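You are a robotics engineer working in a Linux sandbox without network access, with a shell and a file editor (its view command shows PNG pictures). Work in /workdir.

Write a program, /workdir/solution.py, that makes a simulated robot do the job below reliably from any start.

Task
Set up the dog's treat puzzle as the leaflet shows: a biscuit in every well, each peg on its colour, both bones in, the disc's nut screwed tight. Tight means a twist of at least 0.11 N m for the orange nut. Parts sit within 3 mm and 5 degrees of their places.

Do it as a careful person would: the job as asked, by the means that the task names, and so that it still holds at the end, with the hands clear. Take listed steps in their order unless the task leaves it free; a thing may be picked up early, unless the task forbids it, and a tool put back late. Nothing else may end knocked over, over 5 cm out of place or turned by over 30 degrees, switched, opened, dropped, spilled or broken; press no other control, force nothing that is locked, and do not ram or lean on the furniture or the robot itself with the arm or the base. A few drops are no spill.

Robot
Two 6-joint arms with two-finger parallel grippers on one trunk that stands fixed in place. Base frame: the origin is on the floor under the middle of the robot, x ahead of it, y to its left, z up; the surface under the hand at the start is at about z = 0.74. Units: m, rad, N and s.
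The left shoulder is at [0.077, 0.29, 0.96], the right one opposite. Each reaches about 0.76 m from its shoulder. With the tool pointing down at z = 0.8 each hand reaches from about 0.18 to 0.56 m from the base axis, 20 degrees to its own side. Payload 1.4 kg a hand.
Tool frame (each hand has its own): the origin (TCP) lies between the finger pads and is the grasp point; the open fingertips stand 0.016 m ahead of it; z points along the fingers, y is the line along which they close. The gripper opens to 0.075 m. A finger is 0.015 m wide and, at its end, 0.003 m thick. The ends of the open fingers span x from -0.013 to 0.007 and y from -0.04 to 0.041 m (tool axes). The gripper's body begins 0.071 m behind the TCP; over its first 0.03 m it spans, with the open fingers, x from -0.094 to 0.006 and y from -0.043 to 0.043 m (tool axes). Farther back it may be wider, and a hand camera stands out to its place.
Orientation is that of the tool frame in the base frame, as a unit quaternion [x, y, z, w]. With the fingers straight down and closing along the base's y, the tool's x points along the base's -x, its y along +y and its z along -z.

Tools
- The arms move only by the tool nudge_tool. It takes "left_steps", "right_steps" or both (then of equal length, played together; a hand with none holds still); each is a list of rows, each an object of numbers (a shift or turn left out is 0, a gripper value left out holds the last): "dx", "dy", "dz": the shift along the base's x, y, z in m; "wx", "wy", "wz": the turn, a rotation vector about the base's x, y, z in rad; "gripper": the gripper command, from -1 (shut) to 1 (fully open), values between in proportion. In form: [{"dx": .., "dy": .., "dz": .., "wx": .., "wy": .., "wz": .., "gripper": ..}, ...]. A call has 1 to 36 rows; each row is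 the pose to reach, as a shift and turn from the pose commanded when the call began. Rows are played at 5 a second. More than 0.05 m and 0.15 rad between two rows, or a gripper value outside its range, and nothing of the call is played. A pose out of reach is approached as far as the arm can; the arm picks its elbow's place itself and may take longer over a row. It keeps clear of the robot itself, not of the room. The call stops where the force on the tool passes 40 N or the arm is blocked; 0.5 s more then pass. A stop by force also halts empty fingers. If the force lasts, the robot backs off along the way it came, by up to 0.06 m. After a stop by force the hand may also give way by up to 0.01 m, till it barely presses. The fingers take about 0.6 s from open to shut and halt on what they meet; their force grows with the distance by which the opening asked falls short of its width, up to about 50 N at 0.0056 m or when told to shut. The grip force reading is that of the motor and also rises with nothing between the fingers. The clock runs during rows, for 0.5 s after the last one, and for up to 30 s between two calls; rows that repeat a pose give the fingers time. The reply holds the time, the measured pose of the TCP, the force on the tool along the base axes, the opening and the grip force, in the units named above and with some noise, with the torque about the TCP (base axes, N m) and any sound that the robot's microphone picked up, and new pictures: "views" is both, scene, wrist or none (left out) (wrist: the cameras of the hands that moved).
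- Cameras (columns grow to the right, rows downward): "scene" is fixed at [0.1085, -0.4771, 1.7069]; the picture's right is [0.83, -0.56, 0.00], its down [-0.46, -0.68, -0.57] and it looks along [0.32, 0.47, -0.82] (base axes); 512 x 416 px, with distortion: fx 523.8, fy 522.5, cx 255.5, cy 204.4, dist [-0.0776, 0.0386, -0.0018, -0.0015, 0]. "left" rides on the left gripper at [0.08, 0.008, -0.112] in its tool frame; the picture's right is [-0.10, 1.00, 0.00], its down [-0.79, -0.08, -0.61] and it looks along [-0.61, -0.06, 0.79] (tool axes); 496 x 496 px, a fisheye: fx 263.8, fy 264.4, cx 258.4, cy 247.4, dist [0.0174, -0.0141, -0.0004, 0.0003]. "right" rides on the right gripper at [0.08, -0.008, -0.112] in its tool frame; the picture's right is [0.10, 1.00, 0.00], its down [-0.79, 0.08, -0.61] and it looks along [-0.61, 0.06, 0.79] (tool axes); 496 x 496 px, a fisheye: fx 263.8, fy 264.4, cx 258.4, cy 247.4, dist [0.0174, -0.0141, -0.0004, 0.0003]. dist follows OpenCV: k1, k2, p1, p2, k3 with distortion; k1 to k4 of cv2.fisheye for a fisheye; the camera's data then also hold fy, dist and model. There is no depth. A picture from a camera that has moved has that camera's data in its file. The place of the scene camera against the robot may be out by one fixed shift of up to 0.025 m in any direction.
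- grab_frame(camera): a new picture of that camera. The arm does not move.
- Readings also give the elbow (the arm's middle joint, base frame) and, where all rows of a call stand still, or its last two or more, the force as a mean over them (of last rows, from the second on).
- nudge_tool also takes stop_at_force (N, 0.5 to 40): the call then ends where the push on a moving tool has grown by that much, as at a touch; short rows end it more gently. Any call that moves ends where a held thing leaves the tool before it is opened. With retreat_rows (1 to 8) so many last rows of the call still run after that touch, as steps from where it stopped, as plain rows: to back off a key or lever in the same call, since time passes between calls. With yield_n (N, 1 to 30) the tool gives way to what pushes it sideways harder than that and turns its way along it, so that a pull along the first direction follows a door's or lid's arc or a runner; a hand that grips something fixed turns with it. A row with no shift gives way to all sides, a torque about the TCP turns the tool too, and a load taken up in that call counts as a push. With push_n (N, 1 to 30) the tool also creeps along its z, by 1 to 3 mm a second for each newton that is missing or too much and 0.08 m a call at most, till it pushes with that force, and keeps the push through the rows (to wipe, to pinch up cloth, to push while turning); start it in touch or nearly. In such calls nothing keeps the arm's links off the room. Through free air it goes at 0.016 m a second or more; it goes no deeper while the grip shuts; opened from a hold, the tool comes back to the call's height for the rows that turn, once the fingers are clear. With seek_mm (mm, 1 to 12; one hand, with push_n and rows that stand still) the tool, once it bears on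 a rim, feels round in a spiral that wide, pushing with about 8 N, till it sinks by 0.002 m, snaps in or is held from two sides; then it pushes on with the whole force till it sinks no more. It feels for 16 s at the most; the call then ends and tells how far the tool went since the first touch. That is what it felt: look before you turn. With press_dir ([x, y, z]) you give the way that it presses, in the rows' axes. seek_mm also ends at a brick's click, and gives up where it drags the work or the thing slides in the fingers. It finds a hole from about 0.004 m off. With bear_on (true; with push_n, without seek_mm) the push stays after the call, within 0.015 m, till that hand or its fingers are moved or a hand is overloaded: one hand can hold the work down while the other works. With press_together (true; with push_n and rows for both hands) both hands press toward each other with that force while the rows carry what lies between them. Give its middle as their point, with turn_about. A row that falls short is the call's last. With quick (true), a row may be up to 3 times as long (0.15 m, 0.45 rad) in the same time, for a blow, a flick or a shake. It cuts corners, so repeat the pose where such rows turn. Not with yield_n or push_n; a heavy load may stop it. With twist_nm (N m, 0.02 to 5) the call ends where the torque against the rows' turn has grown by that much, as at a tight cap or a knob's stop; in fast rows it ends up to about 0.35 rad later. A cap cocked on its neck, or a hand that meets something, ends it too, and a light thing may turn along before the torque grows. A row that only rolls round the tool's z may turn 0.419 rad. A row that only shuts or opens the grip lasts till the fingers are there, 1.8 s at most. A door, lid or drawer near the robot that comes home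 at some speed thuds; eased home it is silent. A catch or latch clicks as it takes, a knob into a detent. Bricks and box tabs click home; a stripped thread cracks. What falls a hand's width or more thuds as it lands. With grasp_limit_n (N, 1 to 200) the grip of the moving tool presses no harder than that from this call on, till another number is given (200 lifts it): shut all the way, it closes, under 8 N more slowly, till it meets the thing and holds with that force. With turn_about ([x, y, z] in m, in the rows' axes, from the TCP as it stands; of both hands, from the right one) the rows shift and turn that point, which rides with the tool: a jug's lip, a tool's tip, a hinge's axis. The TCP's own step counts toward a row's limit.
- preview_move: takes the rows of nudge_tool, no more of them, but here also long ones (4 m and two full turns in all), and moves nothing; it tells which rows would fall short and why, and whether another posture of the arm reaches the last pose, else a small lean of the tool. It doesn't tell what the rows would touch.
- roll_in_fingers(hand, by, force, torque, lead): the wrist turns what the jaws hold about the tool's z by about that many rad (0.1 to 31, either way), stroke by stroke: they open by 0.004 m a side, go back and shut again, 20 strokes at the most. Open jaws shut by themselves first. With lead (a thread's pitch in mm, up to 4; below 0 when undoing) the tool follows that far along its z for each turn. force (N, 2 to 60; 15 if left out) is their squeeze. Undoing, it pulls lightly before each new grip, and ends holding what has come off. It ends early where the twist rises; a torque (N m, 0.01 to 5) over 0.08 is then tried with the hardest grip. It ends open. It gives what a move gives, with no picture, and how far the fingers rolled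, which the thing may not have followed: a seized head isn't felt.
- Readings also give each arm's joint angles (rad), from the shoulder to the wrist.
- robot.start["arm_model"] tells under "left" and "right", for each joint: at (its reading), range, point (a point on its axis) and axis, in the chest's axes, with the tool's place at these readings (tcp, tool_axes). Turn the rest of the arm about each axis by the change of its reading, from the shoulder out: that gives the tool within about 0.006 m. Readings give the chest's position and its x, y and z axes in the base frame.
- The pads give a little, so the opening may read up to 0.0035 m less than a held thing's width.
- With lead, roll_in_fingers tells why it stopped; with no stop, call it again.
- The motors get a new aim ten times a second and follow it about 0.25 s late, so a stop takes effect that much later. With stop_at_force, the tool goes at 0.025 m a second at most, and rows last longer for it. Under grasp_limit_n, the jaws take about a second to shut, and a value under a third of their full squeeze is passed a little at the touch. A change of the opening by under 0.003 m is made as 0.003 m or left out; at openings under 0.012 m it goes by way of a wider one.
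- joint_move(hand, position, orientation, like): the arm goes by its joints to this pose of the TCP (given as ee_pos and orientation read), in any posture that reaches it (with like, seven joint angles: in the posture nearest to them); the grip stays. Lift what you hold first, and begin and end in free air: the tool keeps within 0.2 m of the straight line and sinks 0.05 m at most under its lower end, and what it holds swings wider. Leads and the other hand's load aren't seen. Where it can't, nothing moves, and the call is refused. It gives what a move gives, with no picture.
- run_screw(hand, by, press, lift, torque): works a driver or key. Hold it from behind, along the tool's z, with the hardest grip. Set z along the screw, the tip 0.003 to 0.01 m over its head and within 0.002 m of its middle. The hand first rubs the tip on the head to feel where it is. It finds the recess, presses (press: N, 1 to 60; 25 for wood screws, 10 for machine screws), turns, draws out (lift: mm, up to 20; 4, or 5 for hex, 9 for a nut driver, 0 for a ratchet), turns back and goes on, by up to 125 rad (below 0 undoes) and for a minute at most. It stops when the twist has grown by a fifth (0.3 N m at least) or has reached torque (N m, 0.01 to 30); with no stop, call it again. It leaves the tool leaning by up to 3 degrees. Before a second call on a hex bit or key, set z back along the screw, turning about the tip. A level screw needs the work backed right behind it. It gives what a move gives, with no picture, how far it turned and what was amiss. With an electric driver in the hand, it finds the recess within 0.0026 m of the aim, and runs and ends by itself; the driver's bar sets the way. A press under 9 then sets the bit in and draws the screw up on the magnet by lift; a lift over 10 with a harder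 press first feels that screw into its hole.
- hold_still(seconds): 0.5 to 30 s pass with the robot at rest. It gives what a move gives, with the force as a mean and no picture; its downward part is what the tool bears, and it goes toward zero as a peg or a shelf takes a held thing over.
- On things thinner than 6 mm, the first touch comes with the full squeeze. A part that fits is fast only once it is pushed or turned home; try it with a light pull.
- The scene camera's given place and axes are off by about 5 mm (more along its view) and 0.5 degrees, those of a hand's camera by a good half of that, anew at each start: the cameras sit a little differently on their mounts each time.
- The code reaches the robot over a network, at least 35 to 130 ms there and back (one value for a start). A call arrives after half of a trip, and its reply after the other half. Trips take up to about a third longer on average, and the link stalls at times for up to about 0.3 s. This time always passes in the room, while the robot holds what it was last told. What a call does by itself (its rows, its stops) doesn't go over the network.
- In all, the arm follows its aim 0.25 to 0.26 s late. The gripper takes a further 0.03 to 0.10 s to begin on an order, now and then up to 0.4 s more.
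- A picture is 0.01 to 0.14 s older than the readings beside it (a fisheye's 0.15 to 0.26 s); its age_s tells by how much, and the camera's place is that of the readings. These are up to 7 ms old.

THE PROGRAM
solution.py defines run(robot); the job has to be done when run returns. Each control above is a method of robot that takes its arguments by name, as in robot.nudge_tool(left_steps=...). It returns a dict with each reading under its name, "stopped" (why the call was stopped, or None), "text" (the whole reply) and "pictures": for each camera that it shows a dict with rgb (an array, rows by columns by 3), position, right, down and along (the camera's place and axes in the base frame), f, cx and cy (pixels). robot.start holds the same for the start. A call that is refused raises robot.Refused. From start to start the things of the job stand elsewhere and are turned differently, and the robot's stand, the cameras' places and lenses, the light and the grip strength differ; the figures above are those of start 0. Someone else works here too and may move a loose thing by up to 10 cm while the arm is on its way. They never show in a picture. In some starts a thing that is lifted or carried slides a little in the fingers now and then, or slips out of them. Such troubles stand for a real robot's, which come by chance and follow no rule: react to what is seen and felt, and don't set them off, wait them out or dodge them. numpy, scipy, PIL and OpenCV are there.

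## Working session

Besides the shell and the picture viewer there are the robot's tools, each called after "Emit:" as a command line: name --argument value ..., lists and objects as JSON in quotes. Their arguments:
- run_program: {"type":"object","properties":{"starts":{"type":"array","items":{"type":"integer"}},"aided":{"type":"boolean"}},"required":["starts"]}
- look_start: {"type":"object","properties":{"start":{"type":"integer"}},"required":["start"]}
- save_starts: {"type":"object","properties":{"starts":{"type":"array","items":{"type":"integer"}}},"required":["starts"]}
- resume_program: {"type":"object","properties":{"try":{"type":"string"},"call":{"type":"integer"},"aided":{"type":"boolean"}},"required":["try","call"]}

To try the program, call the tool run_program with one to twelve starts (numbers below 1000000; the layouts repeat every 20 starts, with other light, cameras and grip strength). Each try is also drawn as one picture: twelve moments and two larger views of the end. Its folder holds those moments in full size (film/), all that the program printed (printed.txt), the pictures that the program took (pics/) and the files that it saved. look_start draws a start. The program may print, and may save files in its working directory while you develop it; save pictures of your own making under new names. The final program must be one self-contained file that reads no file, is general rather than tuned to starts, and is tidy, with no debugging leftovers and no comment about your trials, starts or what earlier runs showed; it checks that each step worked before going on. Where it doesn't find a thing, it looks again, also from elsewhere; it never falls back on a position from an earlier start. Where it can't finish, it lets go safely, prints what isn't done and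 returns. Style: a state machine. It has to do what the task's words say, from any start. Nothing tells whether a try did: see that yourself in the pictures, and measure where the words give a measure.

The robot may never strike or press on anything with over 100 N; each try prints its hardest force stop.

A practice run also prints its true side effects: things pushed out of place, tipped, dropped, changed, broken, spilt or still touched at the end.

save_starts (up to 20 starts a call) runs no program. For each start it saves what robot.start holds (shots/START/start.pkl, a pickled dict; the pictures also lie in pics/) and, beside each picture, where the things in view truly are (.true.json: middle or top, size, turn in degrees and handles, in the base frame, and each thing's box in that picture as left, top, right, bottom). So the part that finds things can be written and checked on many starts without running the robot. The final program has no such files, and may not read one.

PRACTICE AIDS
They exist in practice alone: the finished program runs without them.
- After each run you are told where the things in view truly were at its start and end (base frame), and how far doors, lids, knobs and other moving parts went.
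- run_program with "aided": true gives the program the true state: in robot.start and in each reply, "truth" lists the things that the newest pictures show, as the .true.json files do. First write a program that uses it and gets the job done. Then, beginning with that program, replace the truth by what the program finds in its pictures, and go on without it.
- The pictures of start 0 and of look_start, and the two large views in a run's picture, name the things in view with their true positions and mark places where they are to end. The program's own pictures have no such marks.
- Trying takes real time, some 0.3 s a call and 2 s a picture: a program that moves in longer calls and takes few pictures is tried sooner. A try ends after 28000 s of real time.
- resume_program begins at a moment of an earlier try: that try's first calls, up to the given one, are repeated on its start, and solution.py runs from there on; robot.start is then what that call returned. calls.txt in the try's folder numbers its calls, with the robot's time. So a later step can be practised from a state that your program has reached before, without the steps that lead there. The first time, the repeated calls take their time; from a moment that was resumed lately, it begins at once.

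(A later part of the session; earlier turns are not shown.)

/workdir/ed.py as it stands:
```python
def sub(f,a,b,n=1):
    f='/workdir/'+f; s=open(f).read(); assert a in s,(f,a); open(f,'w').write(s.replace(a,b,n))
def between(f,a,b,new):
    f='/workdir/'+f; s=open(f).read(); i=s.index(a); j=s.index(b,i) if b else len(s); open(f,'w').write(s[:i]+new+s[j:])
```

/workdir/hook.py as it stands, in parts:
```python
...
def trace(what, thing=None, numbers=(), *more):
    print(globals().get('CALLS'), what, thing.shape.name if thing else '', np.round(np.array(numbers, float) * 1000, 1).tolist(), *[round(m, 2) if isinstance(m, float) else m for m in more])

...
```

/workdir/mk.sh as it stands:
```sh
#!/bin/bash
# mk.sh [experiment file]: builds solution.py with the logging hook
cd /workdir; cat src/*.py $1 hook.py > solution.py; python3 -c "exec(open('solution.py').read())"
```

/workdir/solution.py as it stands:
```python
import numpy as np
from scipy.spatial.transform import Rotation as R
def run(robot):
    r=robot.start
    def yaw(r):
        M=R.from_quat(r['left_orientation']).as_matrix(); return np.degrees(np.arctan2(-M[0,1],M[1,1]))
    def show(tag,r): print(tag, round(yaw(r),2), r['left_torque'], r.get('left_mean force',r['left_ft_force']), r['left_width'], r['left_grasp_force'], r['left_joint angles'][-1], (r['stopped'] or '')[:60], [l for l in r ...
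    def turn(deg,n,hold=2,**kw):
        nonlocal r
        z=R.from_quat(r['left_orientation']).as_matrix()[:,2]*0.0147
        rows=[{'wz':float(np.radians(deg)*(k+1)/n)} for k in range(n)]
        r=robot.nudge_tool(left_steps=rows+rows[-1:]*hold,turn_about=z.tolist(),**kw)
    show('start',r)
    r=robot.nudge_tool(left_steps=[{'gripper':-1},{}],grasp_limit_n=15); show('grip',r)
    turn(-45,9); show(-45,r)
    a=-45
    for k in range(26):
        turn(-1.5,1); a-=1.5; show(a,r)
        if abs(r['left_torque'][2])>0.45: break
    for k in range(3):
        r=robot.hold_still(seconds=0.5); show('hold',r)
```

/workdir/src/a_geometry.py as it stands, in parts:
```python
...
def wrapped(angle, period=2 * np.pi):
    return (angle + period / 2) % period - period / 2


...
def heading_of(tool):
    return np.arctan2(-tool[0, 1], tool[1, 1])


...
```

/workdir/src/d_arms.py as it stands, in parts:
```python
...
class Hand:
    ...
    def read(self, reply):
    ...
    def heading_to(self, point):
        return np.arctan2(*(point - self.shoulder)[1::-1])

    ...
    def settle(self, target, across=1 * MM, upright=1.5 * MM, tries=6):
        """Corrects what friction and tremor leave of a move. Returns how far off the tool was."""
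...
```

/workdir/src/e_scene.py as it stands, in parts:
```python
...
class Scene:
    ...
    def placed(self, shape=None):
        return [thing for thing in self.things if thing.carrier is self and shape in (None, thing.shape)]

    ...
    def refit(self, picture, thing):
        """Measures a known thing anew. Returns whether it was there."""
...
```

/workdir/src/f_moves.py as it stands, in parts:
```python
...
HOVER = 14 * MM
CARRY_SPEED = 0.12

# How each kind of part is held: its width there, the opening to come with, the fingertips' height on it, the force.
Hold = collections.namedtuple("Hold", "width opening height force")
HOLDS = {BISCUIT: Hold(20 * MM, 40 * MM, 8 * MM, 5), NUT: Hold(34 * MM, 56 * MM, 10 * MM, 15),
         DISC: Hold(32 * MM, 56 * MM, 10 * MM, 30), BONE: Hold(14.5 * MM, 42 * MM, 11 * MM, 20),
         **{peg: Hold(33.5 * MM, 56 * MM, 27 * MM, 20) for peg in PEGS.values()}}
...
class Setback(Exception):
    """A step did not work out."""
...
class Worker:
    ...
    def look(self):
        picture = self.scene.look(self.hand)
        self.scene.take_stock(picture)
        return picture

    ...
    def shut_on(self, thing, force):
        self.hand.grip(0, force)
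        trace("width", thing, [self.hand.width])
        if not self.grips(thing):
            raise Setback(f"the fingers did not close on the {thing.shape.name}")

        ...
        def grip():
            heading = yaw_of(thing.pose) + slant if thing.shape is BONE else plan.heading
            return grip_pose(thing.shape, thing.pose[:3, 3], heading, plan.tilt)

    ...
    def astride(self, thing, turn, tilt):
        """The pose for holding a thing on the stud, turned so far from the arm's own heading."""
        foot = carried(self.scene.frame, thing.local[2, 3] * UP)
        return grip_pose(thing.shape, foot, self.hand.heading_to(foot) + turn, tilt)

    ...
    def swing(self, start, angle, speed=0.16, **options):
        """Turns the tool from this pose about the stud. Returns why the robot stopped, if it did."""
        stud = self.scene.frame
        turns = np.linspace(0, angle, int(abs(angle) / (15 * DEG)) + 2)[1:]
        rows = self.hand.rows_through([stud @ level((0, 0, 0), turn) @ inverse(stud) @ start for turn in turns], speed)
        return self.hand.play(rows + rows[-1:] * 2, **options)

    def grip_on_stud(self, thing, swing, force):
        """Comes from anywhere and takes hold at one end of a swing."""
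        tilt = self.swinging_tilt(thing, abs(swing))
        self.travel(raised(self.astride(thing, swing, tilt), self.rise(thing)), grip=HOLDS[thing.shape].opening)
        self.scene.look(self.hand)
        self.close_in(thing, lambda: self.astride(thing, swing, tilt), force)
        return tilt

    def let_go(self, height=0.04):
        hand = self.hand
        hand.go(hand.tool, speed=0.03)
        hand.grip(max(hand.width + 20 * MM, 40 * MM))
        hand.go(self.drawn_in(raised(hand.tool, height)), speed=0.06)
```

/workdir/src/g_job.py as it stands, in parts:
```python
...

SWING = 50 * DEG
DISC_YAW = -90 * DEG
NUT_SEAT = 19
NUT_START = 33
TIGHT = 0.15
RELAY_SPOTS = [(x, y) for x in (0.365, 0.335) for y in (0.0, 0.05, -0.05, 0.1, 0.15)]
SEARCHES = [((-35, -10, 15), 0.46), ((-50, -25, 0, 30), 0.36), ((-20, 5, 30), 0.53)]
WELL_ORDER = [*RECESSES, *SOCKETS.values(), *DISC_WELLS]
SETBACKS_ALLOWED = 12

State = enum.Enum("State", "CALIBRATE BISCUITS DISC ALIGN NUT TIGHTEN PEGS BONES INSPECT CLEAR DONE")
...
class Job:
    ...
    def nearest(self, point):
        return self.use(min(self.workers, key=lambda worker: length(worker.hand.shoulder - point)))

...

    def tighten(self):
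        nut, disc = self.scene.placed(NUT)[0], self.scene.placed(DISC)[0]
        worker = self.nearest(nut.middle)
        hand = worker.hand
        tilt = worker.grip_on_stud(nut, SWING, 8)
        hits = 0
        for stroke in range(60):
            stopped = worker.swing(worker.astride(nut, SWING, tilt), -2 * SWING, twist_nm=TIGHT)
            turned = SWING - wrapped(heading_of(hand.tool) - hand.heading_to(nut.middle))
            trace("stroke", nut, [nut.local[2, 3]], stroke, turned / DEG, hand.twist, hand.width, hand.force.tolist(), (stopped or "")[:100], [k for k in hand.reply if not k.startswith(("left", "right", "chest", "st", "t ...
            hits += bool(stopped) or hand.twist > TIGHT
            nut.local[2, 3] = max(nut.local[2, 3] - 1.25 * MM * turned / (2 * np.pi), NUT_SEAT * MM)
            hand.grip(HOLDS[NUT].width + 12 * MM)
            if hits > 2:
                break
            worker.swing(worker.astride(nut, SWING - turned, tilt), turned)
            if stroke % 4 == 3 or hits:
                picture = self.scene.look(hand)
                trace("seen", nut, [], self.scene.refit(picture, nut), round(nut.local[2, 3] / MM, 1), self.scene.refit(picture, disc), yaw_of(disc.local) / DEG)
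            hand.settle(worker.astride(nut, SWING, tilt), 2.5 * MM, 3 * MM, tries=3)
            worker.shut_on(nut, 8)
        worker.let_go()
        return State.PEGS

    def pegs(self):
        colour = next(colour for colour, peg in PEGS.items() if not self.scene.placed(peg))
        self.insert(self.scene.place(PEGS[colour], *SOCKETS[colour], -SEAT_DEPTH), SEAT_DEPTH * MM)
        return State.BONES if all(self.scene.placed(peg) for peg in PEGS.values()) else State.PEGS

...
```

Emit:
resume_program --try "017_start0" --call 593

```text
start 0: the program ran to its end; ended at 1146 s after 31 calls; force stops 0; side effects: puzzle nut is still touched; picture: runs/018_start0/film.png
truly, at the start (base frame, m): treat puzzle base middle [0.53, 0.085, 0.779], turned -90.0 degrees; dog biscuit middle [0.437, -0.2, 0.757], turned -168.0 degrees; dog biscuit middle [0.449, -0.255, 0.757], turned -128.0 degrees; dog biscuit middle [0.46, -0.31, 0.757], turned -88.0 degrees; dog biscuit middle [0.49, -0.192, 0.757], turned -48.0 degrees; dog biscuit middle [0.501, -0.247, 0.757], turned -8.0 degrees; dog biscuit middle [0.513, -0.302, 0.757], turned 32.0 degrees; dog biscuit middle [0.542, -0.184, 0.757], turned 72.0 degrees; dog biscuit middle [0.554, -0.239, 0.757], turned 112.0 degrees; dog biscuit middle [0.565, -0.293, 0.757], turned 152.0 degrees; red peg middle [0.462, 0.368, 0.769], turned -168.0 degrees; yellow peg middle [0.449, 0.433, 0.769], turned -168.0 degrees; blue peg middle [0.476, 0.303, 0.769], turned -168.0 degrees; bone lid middle [0.632, -0.154, 0.76], turned -78.0 degrees; bone lid middle [0.647, -0.228, 0.76], turned -78.0 degrees; green disc middle [0.609, 0.399, 0.761], turned -138.0 degrees
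truly, at the end (base frame, m): treat puzzle base middle [0.53, 0.085, 0.779], turned -90.0 degrees; dog biscuit middle [0.597, 0.196, 0.758], turned -128.0 degrees; dog biscuit middle [0.531, 0.195, 0.758], turned -58.0 degrees; dog biscuit middle [0.499, 0.055, 0.758], turned -47.0 degrees; dog biscuit middle [0.478, -0.025, 0.758], turned -29.0 degrees; dog biscuit middle [0.458, 0.192, 0.758], turned 36.0 degrees; dog biscuit middle [0.499, 0.114, 0.758], turned 76.0 degrees; dog biscuit middle [0.577, -0.027, 0.758], turned 86.0 degrees; dog biscuit middle [0.562, 0.114, 0.758], turned 177.0 degrees; dog biscuit middle [0.558, 0.054, 0.758], turned -173.0 degrees; red peg middle [0.462, 0.368, 0.769], turned -168.0 degrees; yellow peg middle [0.449, 0.433, 0.769], turned -168.0 degrees; blue peg middle [0.476, 0.303, 0.769], turned -168.0 degrees; bone lid middle [0.632, -0.154, 0.76], turned -78.0 degrees; bone lid middle [0.647, -0.228, 0.76], turned -78.0 degrees; green disc middle [0.53, 0.084, 0.79], turned -93.0 degrees
start 23.07 [0.0, 0.01, -0.03] [0.35, -0.38, 0.91] 0.033 10.0 0.827  []
grip 23.07 [0.0, 0.01, -0.06] [0.93, -0.53, 1.53] 0.033 14.2 0.827  []
-45 -21.64 [-0.02, -0.06, 0.05] [-1.46, 0.49, 0.42] 0.0328 14.7 0.058  []
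-46.5 -22.83 [0.01, -0.04, 0.06] [-3.01, 0.9, 0.07] 0.033 14.2 0.038  []
-48.0 -24.49 [-0.03, 0.0, 0.07] [-0.53, 0.15, 0.46] 0.033 14.7 0.009  []
-49.5 -25.88 [-0.05, -0.02, 0.11] [-2.85, 1.63, -0.15] 0.033 13.9 -0.016  []
-51.0 -27.56 [0.08, -0.08, 0.03] [-1.81, 0.65, 0.2] 0.0328 13.8 -0.042  []
-52.5 -28.87 [0.11, -0.05, 0.08] [-0.08, -0.51, 1.19] 0.0328 14.5 -0.066  []
-54.0 -30.31 [0.14, 0.0, 0.11] [1.4, -0.87, 0.94] 0.0328 14.2 -0.089  []
-55.5 -31.49 [0.11, -0.05, 0.06] [-1.83, 0.33, 0.17] 0.0328 13.9 -0.108  []
-57.0 -33.19 [0.01, -0.03, 0.09] [-0.99, -0.43, 1.24] 0.0326 12.9 -0.14  []
-58.5 -34.87 [0.13, -0.03, 0.08] [3.6, -1.62, 1.52] 0.0323 12.1 -0.168  []
-60.0 -36.34 [0.09, -0.06, 0.09] [-2.26, 1.16, 0.52] 0.0323 11.4 -0.192  []
-61.5 -37.91 [0.04, -0.03, 0.05] [-0.91, 0.25, 0.69] 0.0321 14.5 -0.218  []
-63.0 -39.36 [0.17, -0.06, 0.1] [-2.26, 0.42, -0.01] 0.0321 13.8 -0.243  []
-64.5 -40.46 [0.0, -0.05, 0.06] [-3.7, 1.26, 0.3] 0.0321 14.1 -0.26  []
-66.0 -41.82 [0.03, -0.04, 0.09] [-3.9, 1.93, 0.06] 0.0319 14.2 -0.284  []
-67.5 -43.43 [0.01, -0.06, 0.07] [-4.32, 1.39, -0.09] 0.0319 14.4 -0.312  []
-69.0 -44.83 [0.04, -0.07, 0.12] [-3.8, 1.69, -0.35] 0.0319 14.1 -0.337  []
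-70.5 -46.2 [0.07, -0.02, 0.09] [1.16, -0.65, 1.28] 0.0319 14.5 -0.36  []
-72.0 -47.91 [0.05, 0.01, 0.09] [-3.45, 0.97, -0.1] 0.0319 14.7 -0.389  []
-73.5 -49.24 [0.08, -0.18, 0.13] [-3.4, 1.04, 0.69] 0.0319 13.8 -0.412  []
-75.0 -50.86 [0.08, -0.03, 0.14] [-1.37, 0.21, 0.46] 0.0319 14.7 -0.442  []
-76.5 -52.05 [0.09, -0.04, 0.16] [-2.82, 0.72, 0.19] 0.0319 13.7 -0.461  []
-78.0 -53.6 [0.04, -0.08, 0.19] [1.24, -1.36, 1.1] 0.0319 13.9 -0.487  []
-79.5 -55.26 [0.1, -0.17, 0.18] [-4.35, 1.1, -0.02] 0.0319 14.0 -0.515  []
-81.0 -56.69 [0.05, -0.01, 0.17] [-1.75, 0.18, 0.91] 0.0319 14.3 -0.541  []
-82.5 -57.91 [0.03, -0.08, 0.17] [-4.14, 1.23, 0.11] 0.0319 14.2 -0.562  []
-84.0 -58.93 [0.03, 0.02, 0.28] [-3.69, 1.24, 0.08] 0.0321 14.5 -0.579  []
hold -58.93 [0.02, 0.04, 0.23] [-2.24, 0.84, -0.34] 0.0321 13.9 -0.581  []
hold -59.09 [0.01, -0.02, 0.23] [-2.21, 0.62, -0.06] 0.0321 14.3 -0.583  []
hold -59.1 [-0.01, 0.02, 0.22] [-2.2, 0.4, -0.19] 0.0321 14.3 -0.583  []
```

```bash
cd /workdir && sed -i 's/grasp_limit_n=15/grasp_limit_n=30/; s/turn(-45,9); show(-45,r)/turn(-66,12); show(-66,r)/; s/a=-45/a=-66/; s/range(26)/range(34)/; s/>0.45/>0.9/' solution.py && sed -i "s/\[l for l in r\['text'\].split('\\\\n') if 'sound' in l or 'heard' in l or 'mean torque' in l\]/[l for l in r['text'].split('\\\\n') if not l.startswith(('left','right','chest','time'))]/" solution.py && grep -n "def show" solution.py
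```

```text
7:    def show(tag,r): print(tag, round(yaw(r),2), r['left_torque'], r.get('left_mean force',r['left_ft_force']), r['left_width'], r['left_grasp_force'], r['left_joint angles'][-1], (r['stopped'] or '')[:60], [l for l in r['text'].split('\n') if not l.startswith(('left','right','chest','time'))])
```

Emit:
resume_program --try "017_start0" --call 593

```text
start 0: the program ran to its end; ended at 1158 s after 39 calls; force stops 0; side effects: puzzle nut is still touched; picture: runs/019_start0/film.png
truly, at the start (base frame, m): treat puzzle base middle [0.53, 0.085, 0.779], turned -90.0 degrees; dog biscuit middle [0.437, -0.2, 0.757], turned -168.0 degrees; dog biscuit middle [0.449, -0.255, 0.757], turned -128.0 degrees; dog biscuit middle [0.46, -0.31, 0.757], turned -88.0 degrees; dog biscuit middle [0.49, -0.192, 0.757], turned -48.0 degrees; dog biscuit middle [0.501, -0.247, 0.757], turned -8.0 degrees; dog biscuit middle [0.513, -0.302, 0.757], turned 32.0 degrees; dog biscuit middle [0.542, -0.184, 0.757], turned 72.0 degrees; dog biscuit middle [0.554, -0.239, 0.757], turned 112.0 degrees; dog biscuit middle [0.565, -0.293, 0.757], turned 152.0 degrees; red peg middle [0.462, 0.368, 0.769], turned -168.0 degrees; yellow peg middle [0.449, 0.433, 0.769], turned -168.0 degrees; blue peg middle [0.476, 0.303, 0.769], turned -168.0 degrees; bone lid middle [0.632, -0.154, 0.76], turned -78.0 degrees; bone lid middle [0.647, -0.228, 0.76], turned -78.0 degrees; green disc middle [0.609, 0.399, 0.761], turned -138.0 degrees
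truly, at the end (base frame, m): treat puzzle base middle [0.53, 0.085, 0.779], turned -90.0 degrees; dog biscuit middle [0.597, 0.196, 0.758], turned -128.0 degrees; dog biscuit middle [0.531, 0.195, 0.758], turned -58.0 degrees; dog biscuit middle [0.478, -0.025, 0.758], turned -29.0 degrees; dog biscuit middle [0.458, 0.192, 0.758], turned 36.0 degrees; dog biscuit middle [0.577, -0.027, 0.758], turned 86.0 degrees; red peg middle [0.462, 0.368, 0.769], turned -168.0 degrees; yellow peg middle [0.449, 0.433, 0.769], turned -168.0 degrees; blue peg middle [0.476, 0.303, 0.769], turned -168.0 degrees; bone lid middle [0.632, -0.154, 0.76], turned -78.0 degrees; bone lid middle [0.647, -0.228, 0.76], turned -78.0 degrees; green disc middle [0.53, 0.084, 0.79], turned -93.0 degrees; orange nut middle [0.53, 0.085, 0.814], turned -55.0 degrees; treat puzzle leaflet middle [0.811, 0.052, 0.873], turned -92.0 degrees; grey peg board middle [0.565, 0.39, 0.744], turned -78.0 degrees; grey biscuit board middle [0.562, -0.233, 0.744], turned -78.0 degrees
87  []
-73.5 -49.25 [0.05, -0.05, 0.16] [0.67, -0.71, 1.13] 0.0319 29.0 -0.412  []
-75.0 -50.64 [0.21, -0.02, 0.21] [2.47, -1.5, 1.16] 0.0319 28.7 -0.438  []
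-76.5 -52.45 [0.23, -0.07, 0.19] [0.41, -0.81, 1.11] 0.0319 28.8 -0.468  []
-78.0 -53.55 [0.25, -0.2, 0.2] [-2.76, 0.76, 1.16] 0.0319 28.6 -0.487  []
-79.5 -54.89 [0.18, -0.18, 0.14] [0.47, -0.82, 1.03] 0.0319 28.2 -0.51  []
-81.0 -56.44 [0.19, -0.18, 0.3] [-4.21, 0.67, -0.14] 0.0319 27.9 -0.538  []
-82.5 -57.25 [-0.02, -0.16, 0.33] [-5.5, 1.41, -0.17] 0.0319 28.2 -0.552  []
-84.0 -57.76 [0.13, -0.1, 0.42] [-3.69, 0.92, -0.22] 0.0319 28.4 -0.56  []
-85.5 -58.85 [0.06, 0.0, 0.53] [0.54, -0.92, 0.91] 0.0319 28.8 -0.578  []
-87.0 -59.91 [0.17, -0.07, 0.65] [3.0, -2.63, 1.33] 0.0319 29.2 -0.595  []
-88.5 -61.42 [0.09, -0.05, 0.59] [-1.28, -0.71, 0.73] 0.0319 29.2 -0.621  []
-90.0 -63.55 [0.09, -0.02, 0.51] [3.94, -2.66, 1.62] 0.0323 31.2 -0.66  []
-91.5 -65.12 [0.11, 0.0, 0.55] [-1.3, -0.45, -0.06] 0.0326 31.8 -0.686  []
-93.0 -66.89 [0.11, 0.04, 0.46] [2.73, -2.2, 0.89] 0.0328 32.7 -0.719  []
-94.5 -68.23 [0.05, -0.12, 0.45] [-4.0, 1.01, -0.11] 0.0328 33.7 -0.74  []
-96.0 -70.36 [0.08, -0.03, 0.35] [-1.61, -0.33, 0.54] 0.033 30.3 -0.78  []
-97.5 -71.91 [0.02, -0.08, 0.34] [-1.03, -0.58, 0.14] 0.033 30.1 -0.805  []
-99.0 -73.56 [0.08, -0.08, 0.33] [-0.64, -0.7, 0.58] 0.033 30.4 -0.836  []
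-100.5 -75.37 [0.13, -0.19, 0.34] [-1.05, -0.84, 0.08] 0.033 30.7 -0.867  []
-102.0 -76.95 [0.1, 0.0, 0.25] [1.5, -1.83, 0.99] 0.033 30.6 -0.895  []
-103.5 -78.93 [0.09, 0.0, 0.24] [3.01, -2.47, 0.81] 0.033 30.5 -0.93  []
-105.0 -80.56 [0.11, -0.03, 0.22] [0.92, -1.6, 0.75] 0.033 30.2 -0.958  []
-106.5 -82.25 [0.09, -0.35, 0.23] [-2.29, -0.21, 0.47] 0.033 30.0 -0.988  []
-108.0 -83.97 [0.06, -0.25, 0.19] [-5.48, 0.91, 0.04] 0.0328 29.5 -1.019  []
-109.5 -85.5 [-0.01, -0.11, 0.13] [-2.24, 0.23, -0.01] 0.0326 28.4 -1.045  []
-111.0 -87.3 [0.09, -0.13, 0.04] [3.25, -2.72, 1.54] 0.0323 27.5 -1.079  []
-112.5 -89.44 [0.09, -0.24, 0.03] [0.8, -1.04, 0.89] 0.0319 29.6 -1.115  []
-114.0 -90.29 [0.04, -0.09, 0.12] [-2.54, 0.19, 0.3] 0.0319 30.2 -1.129  []
-115.5 -91.07 [0.14, -0.17, 0.23] [-0.86, -0.84, 0.37] 0.0319 29.0 -1.143  []
-117.0 -92.05 [0.06, -0.2, 0.38] [-1.84, -0.48, 0.5] 0.0319 28.6 -1.162  []
hold -92.24 [0.09, -0.26, 0.29] [-0.83, -0.98, 0.05] 0.0319 28.4 -1.162  []
hold -92.24 [0.06, -0.28, 0.31] [-1.05, -0.78, 0.35] 0.0319 28.4 -1.164  []
hold -92.32 [0.1, -0.36, 0.31] [-0.84, -0.88, 0.03] 0.0319 28.6 -1.164  []
```

```bash
cd /workdir && python3 - <<'E'
from ed import *
between('src/g_job.py','    def tighten(self):','    def pegs(self):','''    def tighten(self):
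        nut = self.scene.placed(NUT)[0]
        worker = self.nearest(nut.middle)
        tilt = worker.grip_on_stud(nut, SWING, RUNNING_GRIP)
        idle_twists = []
        for stroke in range(STROKES_ALLOWED):
            stopped = worker.swing(worker.astride(nut, SWING, tilt), -2 * SWING, twist_nm=SEATING_TWIST)
            trace("stroke", nut, [nut.local[2, 3]], stroke, worker.hand.twist, worker.hand.width, worker.hand.force.tolist(), (stopped or "")[:70])
            if not stopped:
                idle_twists.append(worker.hand.twist)
                nut.local[2, 3] = max(nut.local[2, 3] - PITCH * SWING / np.pi, NUT_SEAT * MM)
            worker.regrip(nut, tilt, look=stopped or stroke % 4 == 3)
            if stopped:
                friction = max(np.median(idle_twists), 0) if idle_twists else 0.05
                if worker.wind(nut, tilt, friction + FINAL_TWIST):
                    worker.let_go()
                    if nut.local[2, 3] > (NUT_SEAT + 2.5) * MM:
                        raise Setback("the nut binds above its seat")
                    return State.PEGS
                worker.regrip(nut, tilt, look=True)
        raise Setback("the nut does not get tight")

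''')
sub('src/g_job.py','''SWING = 50 * DEG
DISC_YAW = -90 * DEG
NUT_SEAT = 19
NUT_START = 33
TIGHT = 0.15
''','''DISC_YAW = -90 * DEG
NUT_SEAT = 26
NUT_START = 33
PITCH = 1.25 * MM
SEATING_TWIST = 0.15
FINAL_TWIST = 0.22
STROKES_ALLOWED = 45
''')
sub('src/f_moves.py','''CARRY_SPEED = 0.12
''','''CARRY_SPEED = 0.12
SWING = 50 * DEG
RUNNING_GRIP = 10
WINDING_GRIP = 28
''')
sub('src/f_moves.py','''    def let_go(self, height=0.04):''','''    def swung(self, thing):
        """How far the hand is turned from the arm's own heading."""
        return wrapped(heading_of(self.hand.tool) - self.hand.heading_to(thing.middle))

    def regrip(self, nut, tilt, look):
        """Opens, swings back and takes the nut for the next stroke."""
        hand = self.hand
        hand.grip(HOLDS[NUT].width + 12 * MM)
        turn = self.swung(nut)
        self.swing(self.astride(nut, turn, tilt), SWING - turn)
        if look:
            seen = self.scene.refit(self.scene.look(hand), nut)
            trace("seen", nut, nut.local[:3, 3], seen)
        hand.settle(self.astride(nut, SWING, tilt), 2.5 * MM, 3 * MM, tries=3)
        self.shut_on(nut, RUNNING_GRIP)

    def wind(self, nut, tilt, twist):
        """Turns the nut on in small steps. Returns whether the twist rose to this value and stayed there."""
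        hand = self.hand
        hand.grip(0, WINDING_GRIP)
        for turn in np.arange(SWING, 0, -1.5 * DEG):
            self.swing(self.astride(nut, turn, tilt), -1.5 * DEG)
            trace("wind", nut, [], turn / DEG, self.swung(nut) / DEG, hand.twist, hand.width)
            if hand.twist > twist:
                hand.read(hand.robot.hold_still(seconds=0.5))
                trace("held", nut, [], hand.twist, twist)
                if hand.twist > twist:
                    return True
        return False

    def let_go(self, height=0.04):''')
E
./mk.sh
```

```text
(no output)
```

Emit:
run_program --starts '[1,2,3,4,5,6]'

```text
start 1: the program ran to its end; ended at 1443 s after 807 calls; force stops 0; side effects: none; picture: runs/020_start1/film.png
truly, at the start (base frame, m): treat puzzle base middle [0.53, 0.085, 0.779], turned -90.0 degrees; dog biscuit middle [0.44, -0.223, 0.757], turned -164.0 degrees; dog biscuit middle [0.455, -0.276, 0.757], turned -124.0 degrees; dog biscuit middle [0.47, -0.33, 0.757], turned -84.0 degrees; dog biscuit middle [0.492, -0.211, 0.757], turned -44.0 degrees; dog biscuit middle [0.507, -0.265, 0.757], turned -4.0 degrees; dog biscuit middle [0.522, -0.319, 0.757], turned 36.0 degrees; dog biscuit middle [0.544, -0.2, 0.757], turned 76.0 degrees; dog biscuit middle [0.559, -0.254, 0.757], turned 116.0 degrees; dog biscuit middle [0.574, -0.308, 0.757], turned 156.0 degrees; red peg middle [0.462, 0.368, 0.769], turned -168.0 degrees; yellow peg middle [0.449, 0.433, 0.769], turned -168.0 degrees; blue peg middle [0.476, 0.303, 0.769], turned -168.0 degrees; bone lid middle [0.632, -0.165, 0.76], turned -74.0 degrees; bone lid middle [0.652, -0.237, 0.76], turned -74.0 degrees; green disc middle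 [0.609, 0.399, 0.761], turned -138.0 degrees
truly, at the end (base frame, m): treat puzzle base middle [0.53, 0.085, 0.779], turned -90.0 degrees; dog biscuit middle [0.482, -0.021, 0.758], turned -24.0 degrees; dog biscuit middle [0.578, -0.026, 0.758], turned 91.0 degrees; red peg middle [0.463, 0.195, 0.792], turned 169.0 degrees; yellow peg middle [0.531, 0.194, 0.792], turned 160.0 degrees; blue peg middle [0.598, 0.194, 0.792], turned 180.0 degrees; bone lid middle [0.581, -0.026, 0.783], turned -90.0 degrees; bone lid middle [0.477, -0.026, 0.783], turned -90.0 degrees; green disc middle [0.53, 0.084, 0.79], turned -93.0 degrees; orange nut middle [0.53, 0.085, 0.814], turned -54.0 degrees; grey peg board middle [0.565, 0.39, 0.744], turned -78.0 degrees; grey biscuit board middle [0.567, -0.248, 0.744], turned -74.0 degrees
None state  [] CALIBRATE

start 2: the program ran to its end; ended at 1341 s after 790 calls; force stops 0; side effects: none; picture: runs/020_start2/film.png
truly, at the start (base frame, m): treat puzzle base middle [0.53, 0.085, 0.779], turned -90.0 degrees; dog biscuit middle [0.439, -0.2, 0.757], turned -166.0 degrees; dog biscuit middle [0.453, -0.254, 0.757], turned -126.0 degrees; dog biscuit middle [0.467, -0.309, 0.757], turned -86.0 degrees; dog biscuit middle [0.491, -0.19, 0.757], turned -46.0 degrees; dog biscuit middle [0.505, -0.244, 0.757], turned -6.0 degrees; dog biscuit middle [0.519, -0.298, 0.757], turned 34.0 degrees; dog biscuit middle [0.543, -0.18, 0.757], turned 74.0 degrees; dog biscuit middle [0.557, -0.234, 0.757], turned 114.0 degrees; dog biscuit middle [0.571, -0.288, 0.757], turned 154.0 degrees; red peg middle [0.462, 0.368, 0.769], turned -168.0 degrees; yellow peg middle [0.449, 0.433, 0.769], turned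 -168.0 degrees; blue peg middle [0.476, 0.303, 0.769], turned -168.0 degrees; bone lid middle [0.632, -0.147, 0.76], turned -76.0 degrees; bone lid middle [0.651, -0.219, 0.76], turned -76.0 degrees; green disc middle [0.609, 0.399, 0.761], turned -138.0 degrees
truly, at the end (base frame, m): treat puzzle base middle [0.53, 0.085, 0.779], turned -90.0 degrees; dog biscuit middle [0.479, -0.025, 0.758], turned -27.0 degrees; dog biscuit middle [0.58, -0.025, 0.758], turned 88.0 degrees; red peg middle [0.463, 0.195, 0.792], turned 169.0 degrees; yellow peg middle [0.531, 0.194, 0.792], turned 160.0 degrees; blue peg middle [0.598, 0.195, 0.792], turned -179.0 degrees; bone lid middle [0.581, -0.026, 0.783], turned -90.0 degrees; bone lid middle [0.479, -0.024, 0.783], turned -90.0 degrees; green disc middle [0.53, 0.084, 0.79], turned -92.0 degrees; orange nut middle [0.53, 0.085, 0.814], turned -53.0 degrees; grey peg board middle [0.565, 0.39, 0.744], turned -78.0 degrees; grey biscuit board middle [0.565, -0.228, 0.744], turned -76.0 degrees
None state  [] CALIBRATE

start 3: the program ran to its end; ended at 1591 s after 969 calls; force stops 0; side effects: none; picture: runs/020_start3/film.png
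truly, at the start (base frame, m): treat puzzle base middle [0.53, 0.085, 0.779], turned -90.0 degrees; dog biscuit middle [0.435, -0.201, 0.757], turned -166.0 degrees; dog biscuit middle [0.448, -0.255, 0.757], turned -126.0 degrees; dog biscuit middle [0.461, -0.309, 0.757], turned -86.0 degrees; dog biscuit middle [0.487, -0.191, 0.757], turned -46.0 degrees; dog biscuit middle [0.5, -0.245, 0.757], turned -6.0 degrees; dog biscuit middle [0.514, -0.3, 0.757], turned 34.0 degrees; dog biscuit middle [0.539, -0.181, 0.757], turned 74.0 degrees; dog biscuit middle [0.552, -0.235, 0.757], turned 114.0 degrees; dog biscuit middle [0.566, -0.29, 0.757], turned 154.0 degrees; red peg middle [0.462, 0.368, 0.769], turned -168.0 degrees; yellow peg middle [0.449, 0.433, 0.769], turned -168.0 degrees; blue peg middle [0.476, 0.303, 0.769], turned -168.0 degrees; bone lid middle [0.628, -0.149, 0.76], turned -76.0 degrees; bone lid middle [0.646, -0.222, 0.76], turned -76.0 degrees; green disc middle [0.609, 0.399, 0.761], turned -138.0 degrees
truly, at the end (base frame, m): treat puzzle base middle [0.53, 0.085, 0.779], turned -90.0 degrees; dog biscuit middle [0.48, -0.025, 0.758], turned -29.0 degrees; red peg middle [0.463, 0.194, 0.792], turned 168.0 degrees; yellow peg middle [0.529, 0.195, 0.792], turned 160.0 degrees; blue peg middle [0.599, 0.194, 0.792], turned -180.0 degrees; bone lid middle [0.581, -0.026, 0.783], turned -90.0 degrees; bone lid middle [0.477, -0.024, 0.783], turned -90.0 degrees; green disc middle [0.53, 0.084, 0.79], turned -94.0 degrees; orange nut middle [0.53, 0.085, 0.814], turned -54.0 degrees; grey peg board middle [0.565, 0.39, 0.744], turned -78.0 degrees; grey biscuit board middle [0.56, -0.229, 0.744], turned -76.0 degrees
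None state  [] CALIBRATE
Setback at a biscuit in every well: the biscuit is not where it was
Setback at the disc on its stud: the disc does not go in
Setback at the nut on the stud: the nut has slipped
Setback while setting down: the nut has slipped
Setback at each peg on its colour: the yellow peg has slipped
Setback while letting go: stopped in row 1 (left hand): the held thing left the tool; the commanded pose is now the measured one
Setback at both bones in: the bone is not in its place

start 4: the program ran to its end; ended at 1466 s after 863 calls; force stops 0; side effects: none; picture: runs/020_start4/film.png
truly, at the start (base frame, m): treat puzzle base middle [0.53, 0.085, 0.779], turned -90.0 degrees; dog biscuit middle [0.437, -0.196, 0.757], turned -168.0 degrees; dog biscuit middle [0.448, -0.251, 0.757], turned -128.0 degrees; dog biscuit middle [0.459, -0.306, 0.757], turned -88.0 degrees; dog biscuit middle [0.489, -0.188, 0.757], turned -48.0 degrees; dog biscuit middle [0.501, -0.243, 0.757], turned -8.0 degrees; dog biscuit middle [0.512, -0.298, 0.757], turned 32.0 degrees; dog biscuit middle [0.542, -0.181, 0.757], turned 72.0 degrees; dog biscuit middle [0.553, -0.236, 0.757], turned 112.0 degrees; dog biscuit middle [0.564, -0.29, 0.757], turned 152.0 degrees; red peg middle [0.462, 0.368, 0.769], turned -168.0 degrees; yellow peg middle [0.449, 0.433, 0.769], turned -168.0 degrees; blue peg middle [0.476, 0.303, 0.769], turned -168.0 degrees; bone lid middle [0.632, -0.152, 0.76], turned -78.0 degrees; bone lid middle [0.647, -0.225, 0.76], turned -78.0 degrees; green disc middle [0.609, 0.399, 0.761], turned -138.0 degrees
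truly, at the end (base frame, m): treat puzzle base middle [0.53, 0.085, 0.779], turned -90.0 degrees; dog biscuit middle [0.479, -0.023, 0.758], turned -30.0 degrees; dog biscuit middle [0.578, -0.027, 0.758], turned 85.0 degrees; red peg middle [0.462, 0.194, 0.792], turned 166.0 degrees; yellow peg middle [0.531, 0.195, 0.792], turned 160.0 degrees; blue peg middle [0.598, 0.195, 0.792], turned -179.0 degrees; bone lid middle [0.581, -0.026, 0.783], turned -90.0 degrees; bone lid middle [0.479, -0.026, 0.783], turned -90.0 degrees; green disc middle [0.531, 0.084, 0.79], turned -93.0 degrees; orange nut middle [0.53, 0.085, 0.814], turned -75.0 degrees; grey peg board middle [0.565, 0.39, 0.744], turned -78.0 degrees; grey biscuit board middle [0.561, -0.23, 0.744], turned -78.0 degrees
None state  [] CALIBRATE
Setback at the nut on the stud: the nut has slipped
Setback while setting down: the nut has slipped

start 5: the program ran to its end; ended at 1804 s after 1056 calls; force stops 0; side effects: none; picture: runs/020_start5/film.png
truly, at the start (base frame, m): treat puzzle base middle [0.53, 0.085, 0.779], turned -90.0 degrees; dog biscuit middle [0.44, -0.196, 0.757], turned -167.0 degrees; dog biscuit middle [0.453, -0.25, 0.757], turned -127.0 degrees; dog biscuit middle [0.466, -0.305, 0.757], turned -87.0 degrees; dog biscuit middle [0.492, -0.186, 0.757], turned -47.0 degrees; dog biscuit middle [0.505, -0.241, 0.757], turned -7.0 degrees; dog biscuit middle [0.518, -0.295, 0.757], turned 33.0 degrees; dog biscuit middle [0.544, -0.177, 0.757], turned 73.0 degrees; dog biscuit middle [0.557, -0.231, 0.757], turned 113.0 degrees; dog biscuit middle [0.57, -0.286, 0.757], turned 153.0 degrees; red peg middle [0.462, 0.368, 0.769], turned -168.0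 degrees; yellow peg middle [0.449, 0.433, 0.769], turned -168.0 degrees; blue peg middle [0.476, 0.303, 0.769], turned -168.0 degrees; bone lid middle [0.634, -0.145, 0.76], turned -77.0 degrees; bone lid middle [0.651, -0.218, 0.76], turned -77.0 degrees; green disc middle [0.609, 0.399, 0.761], turned -138.0 degrees
truly, at the end (base frame, m): treat puzzle base middle [0.53, 0.085, 0.779], turned -90.0 degrees; dog biscuit middle [0.479, -0.026, 0.758], turned -29.0 degrees; dog biscuit middle [0.577, -0.028, 0.758], turned 86.0 degrees; red peg middle [0.462, 0.194, 0.792], turned 169.0 degrees; yellow peg middle [0.529, 0.194, 0.792], turned 152.0 degrees; blue peg middle [0.597, 0.195, 0.792], turned -180.0 degrees; bone lid middle [0.582, -0.025, 0.783], turned -90.0 degrees; bone lid middle [0.477, -0.024, 0.783], turned -90.0 degrees; green disc middle [0.53, 0.084, 0.79], turned -94.0 degrees; orange nut middle [0.53, 0.085, 0.814], turned -61.0 degrees; grey peg board middle [0.565, 0.39, 0.744], turned -78.0 degrees; grey biscuit board middle [0.565, -0.225, 0.744], turned -77.0 degrees
None state  [] CALIBRATE
Setback at a biscuit in every well: the biscuit is not where it was
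Setback at the disc on its stud: stopped in row 5 (left hand): the held thing left the tool; the commanded pose is now the measured one
Setback at the nut on the stud: the nut has slipped
Setback while setting down: the nut has slipped
Setback at each peg on its colour: the blue peg sits awry in the fingers
Setback at each peg on its colour: the yellow peg has slipped
Setback at each peg on its colour: the yellow peg has slipped
Setback at each peg on its colour: the yellow peg has slipped
Setback at each peg on its colour: the yellow peg has slipped

start 6: the program ran to its end; ended at 1543 s after 907 calls; force stops 0; side effects: none; picture: runs/020_start6/film.png
truly, at the start (base frame, m): treat puzzle base middle [0.53, 0.085, 0.779], turned -90.0 degrees; dog biscuit middle [0.443, -0.196, 0.757], turned -168.0 degrees; dog biscuit middle [0.455, -0.251, 0.757], turned -128.0 degrees; dog biscuit middle [0.467, -0.306, 0.757], turned -88.0 degrees; dog biscuit middle [0.496, -0.188, 0.757], turned -48.0 degrees; dog biscuit middle [0.508, -0.243, 0.757], turned -8.0 degrees; dog biscuit middle [0.52, -0.297, 0.757], turned 32.0 degrees; dog biscuit middle [0.548, -0.179, 0.757], turned 72.0 degrees; dog biscuit middle [0.56, -0.234, 0.757], turned 112.0 degrees; dog biscuit middle [0.572, -0.289, 0.757], turned 152.0 degrees; red peg middle [0.462, 0.368, 0.769], turned -168.0 degrees; yellow peg middle [0.449, 0.433, 0.769], turned -168.0 degrees; blue peg middle [0.476, 0.303, 0.769], turned -168.0 degrees; bone lid middle [0.638, -0.149, 0.76], turned -78.0 degrees; bone lid middle [0.654, -0.223, 0.76], turned -78.0 degrees; green disc middle [0.609, 0.399, 0.761], turned -138.0 degrees
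truly, at the end (base frame, m): treat puzzle base middle [0.53, 0.085, 0.779], turned -90.0 degrees; dog biscuit middle [0.478, -0.026, 0.758], turned -29.0 degrees; dog biscuit middle [0.577, -0.027, 0.758], turned 86.0 degrees; red peg middle [0.463, 0.195, 0.792], turned 170.0 degrees; yellow peg middle [0.531, 0.194, 0.792], turned 163.0 degrees; blue peg middle [0.597, 0.195, 0.792], turned -179.0 degrees; bone lid middle [0.581, -0.026, 0.783], turned -90.0 degrees; bone lid middle [0.477, -0.026, 0.783], turned -89.0 degrees; green disc middle [0.529, 0.085, 0.79], turned -92.0 degrees; orange nut middle [0.53, 0.085, 0.814], turned -55.0 degrees; grey peg board middle [0.565, 0.39, 0.744], turned -78.0 degrees; grey biscuit board middle [0.568, -0.228, 0.744], turned -78.0 degrees
None state  [] CALIBRATE
Setback at each peg on its colour: stopped in row 5 (left hand): the held thing left the tool; the commanded pose is now the measured one
Setback at each peg on its colour: the red peg does not go in
Setback at both bones in: the bone is not in its place
```

```bash
cd /workdir && for s in 1 2 3 4 5 6; do echo "== $s"; grep -e held -e ' align' runs/020_start$s/trace.txt | grep -v Setback | cut -c1-120; grep -c stroke runs/020_start$s/trace.txt; grep -c wind runs/020_start$s/trace.txt; grep seen runs/020_start$s/trace.txt | tail -1; done
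```

```text
== 1
437 align disc [] 80.82 0.89
457 align disc [] 0.13 0.86
632 held nut [] 0.23 0.24
634 held nut [] 0.41 0.24
21
7
623 seen nut [-0.1, 0.0, 25.1] True
== 2
400 align disc [] 80.01 0.89
418 align disc [] 1.57 0.85
434 align disc [] 1.02 0.86
614 held nut [] 0.33 0.26
21
8
603 seen nut [-0.3, -0.1, 25.2] True
== 3
499 align disc [] 76.72 0.89
521 align disc [] 2.0 0.85
537 align disc [] 1.17 0.86
714 held nut [] 0.43 0.28
21
9
702 seen nut [-0.6, -0.2, 25.5] True
== 4
438 align disc [] 79.27 0.83
457 align disc [] 2.37 0.85
471 align disc [] 2.18 0.85
488 align disc [] 1.54 0.85
502 align disc [] 0.85 0.86
688 held nut [] 0.21 0.25
690 held nut [] 0.29 0.25
21
21
665 seen nut [-0.3, -0.2, 25.3] True
== 5
453 align disc [] 74.29 0.92
472 align disc [] 2.96 0.86
490 align disc [] 0.99 0.84
697 held nut [] 0.34 0.26
21
11
683 seen nut [-0.9, -0.5, 25.6] True
== 6
419 align disc [] 79.46 0.88
436 align disc [] 1.26 0.86
618 held nut [] 0.24 0.25
620 held nut [] 0.45 0.25
21
8
608 seen nut [-0.1, 0.1, 25.0] True
```

```bash
cd /workdir && grep -v -e settle -e width -e state runs/020_start3/trace.txt | grep -B6 -A6 Setback | cut -c1-170
```

```text
114 bring biscuit [-1.6, 5.8, -4.8, -0.0, 7.9, 10.3]
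118 load biscuit [0.9, 0.1, 21.7] 0.26 (0.84, 47)
118 bring biscuit [-1.6, 0.4, -0.6, 2.2, -4.0, 1.7]
120 lower biscuit [-0.1, 0.8, -1.7, 0.5, -1.8, 2.2] 0.01
125 well  [] (-52, -110) 697 58 697 398
125 plan biscuit [440.9, -200.4, 747.1] left [-53.0, 36.0, 42.0]
Setback at a biscuit in every well: the biscuit is not where it was
134 plan biscuit [432.8, -202.9, 753.9] left [-53.0, 36.0, 42.0]
142 take biscuit [-0.3, 0.1, -5.5, 2.8, 1.8, -2.0] 0.88
149 load biscuit [3.5, -0.3, 21.4] 1.56 (0.72, 42)
152 load biscuit [2.4, -0.5, 23.0] 0.33 (0.6, 36)
152 bring biscuit [-6.6, 5.0, 4.5, 3.5, 4.5, 10.2]
157 load biscuit [3.2, -0.3, 22.1] 1.24 (0.6, 34)
--
448 load disc [3.6, -0.2, 23.7] 1.54 (0.87, 361)
448 sink disc [-0.8, 0.5, -27.0, 8.0, 25.6, 1.7] [-5.38, 2.05, 9.59]
451 load disc [3.7, -0.2, 23.6] 1.33 (0.87, 363)
451 sink disc [-0.8, 0.5, -27.1, 9.3, 21.3, -0.2] [-5.33, 2.4, 9.26]
454 load disc [3.7, -0.2, 23.6] 1.78 (0.88, 364)
454 sink disc [-0.8, 0.6, -27.1, 15.8, 26.8, 2.8] [-5.01, 2.57, 9.13]
Setback at the disc on its stud: the disc does not go in
458 load disc [3.8, -0.2, 23.4] 0.43 (0.91, 381)
458 bring disc [2.4, -1.4, -4.7, 5.3, 5.3, 2.2]
466 plan disc [334.7, 148.8, 745.0] left [-29.0, 16.0, 4.0]
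472 take disc [-2.1, 1.6, -3.6, 4.2, 16.2, 2.5] 0.85
478 load disc [3.0, -0.1, 25.6] 0.8 (0.87, 357)
481 load disc [2.9, -0.2, 26.0] 0.23 (0.9, 370)
--
537 align disc [] 1.17 0.86
537 plan nut [671.3, -280.7, 749.3] right [2.0, 34.0, 43.0]
546 take nut [-2.6, -0.6, -9.2, 1.1, 14.0, -2.7] 0.92
552 take nut [0.5, -0.9, 0.8, 1.5, -2.7, -2.6] 0.86
556 load nut [6.4, 0.2, 24.7] 1.0 (0.84, 64)
559 load nut [6.4, 0.2, 24.7] 0.46 False
Setback at the nut on the stud: the nut has slipped
563 load nut [6.4, 0.2, 24.7] 0.29 False
Setback while setting down: the nut has slipped
568 plan nut [365.7, 2.1, 742.9] left [-44.0, 18.0, 70.0]
576 take nut [-1.0, 1.2, -1.1, 2.8, -6.6, 2.3] 0.9
581 load nut [3.3, -0.0, 24.6] 2.56 (0.97, 75)
584 load nut [3.0, 0.0, 24.9] 0.06 (0.92, 70)
584 bring nut [2.1, 4.0, 0.6, 1.1, 0.1, 16.3]
588 load nut [3.0, 0.1, 25.0] 0.59 (0.95, 71)
--
737 load blue peg [12.0, -0.6, 41.8] 1.74 (0.78, 51)
737 sink blue peg [-1.9, 0.3, 1.4, -5.1, -30.0, -1.9] [0.6, -0.18, 1.49]
743 sits blue peg [0.2, 0.1, -0.0, 5.6, 1.4, -0.0] 0.65
743 plan yellow peg [455.2, 433.8, 750.9] left [19.0, 10.0, -31.0]
751 take yellow peg [-0.5, 0.8, -1.8, 1.2, 5.6, 1.7] 0.86
755 load yellow peg [8.6, 0.3, 60.8] 5.48 (0.97, 103)
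Setback at each peg on its colour: the yellow peg has slipped
Setback while letting go: stopped in row 1 (left hand): the held thing left the tool; the commanded pose is now the measured one
765 plan yellow peg [454.1, 432.1, 751.5] left [19.0, 10.0, -31.0]
772 take yellow peg [-1.4, 1.4, -0.8, 2.1, 7.6, 4.1] 0.87
778 load yellow peg [3.5, -0.1, 38.5] 3.4 (0.93, 100)
781 load yellow peg [3.7, -0.2, 37.3] 1.19 (0.84, 89)
781 bring yellow peg [1.8, -4.6, 0.8, 16.2, 13.1, -7.0]
788 load yellow peg [3.9, -0.2, 36.2] 1.56 (0.74, 82)
--
880 load bone [9.3, -0.2, 29.5] 0.48 (0.99, 127)
880 sink bone [-1.8, -0.4, 1.0, -5.5, -6.2, 1.7] [0.21, 0.42, 1.04]
886 sits bone [2.7, 1.4, -2.0, -16.9, -10.4, -7.1] 0.97
889 sits bone [6.3, 3.7, -6.3, -13.0, -21.7, -10.5] 0.95
892 sits bone [3.0, 3.7, -3.8, 32.2, -4.8, 6.8] 0.9
895 sits bone [3.1, 0.8, -2.5, -8.5, 10.3, -0.8] 0.98
Setback at both bones in: the bone is not in its place
900 plan bone [590.4, -25.6, 772.7] right [-0.0, 34.0, -0.0]
908 take bone [-2.9, -1.7, -7.9, -9.0, 14.7, -1.0] 0.98
914 take bone [0.0, -0.3, -0.4, 0.9, 0.3, -1.9] 0.96
918 load bone [5.4, 0.1, 25.0] 1.2 (0.96, 157)
921 load bone [5.2, 0.1, 25.3] 0.33 (0.98, 159)
921 bring bone [1.5, -0.7, 4.5, 5.1, -2.6, 0.0]
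```

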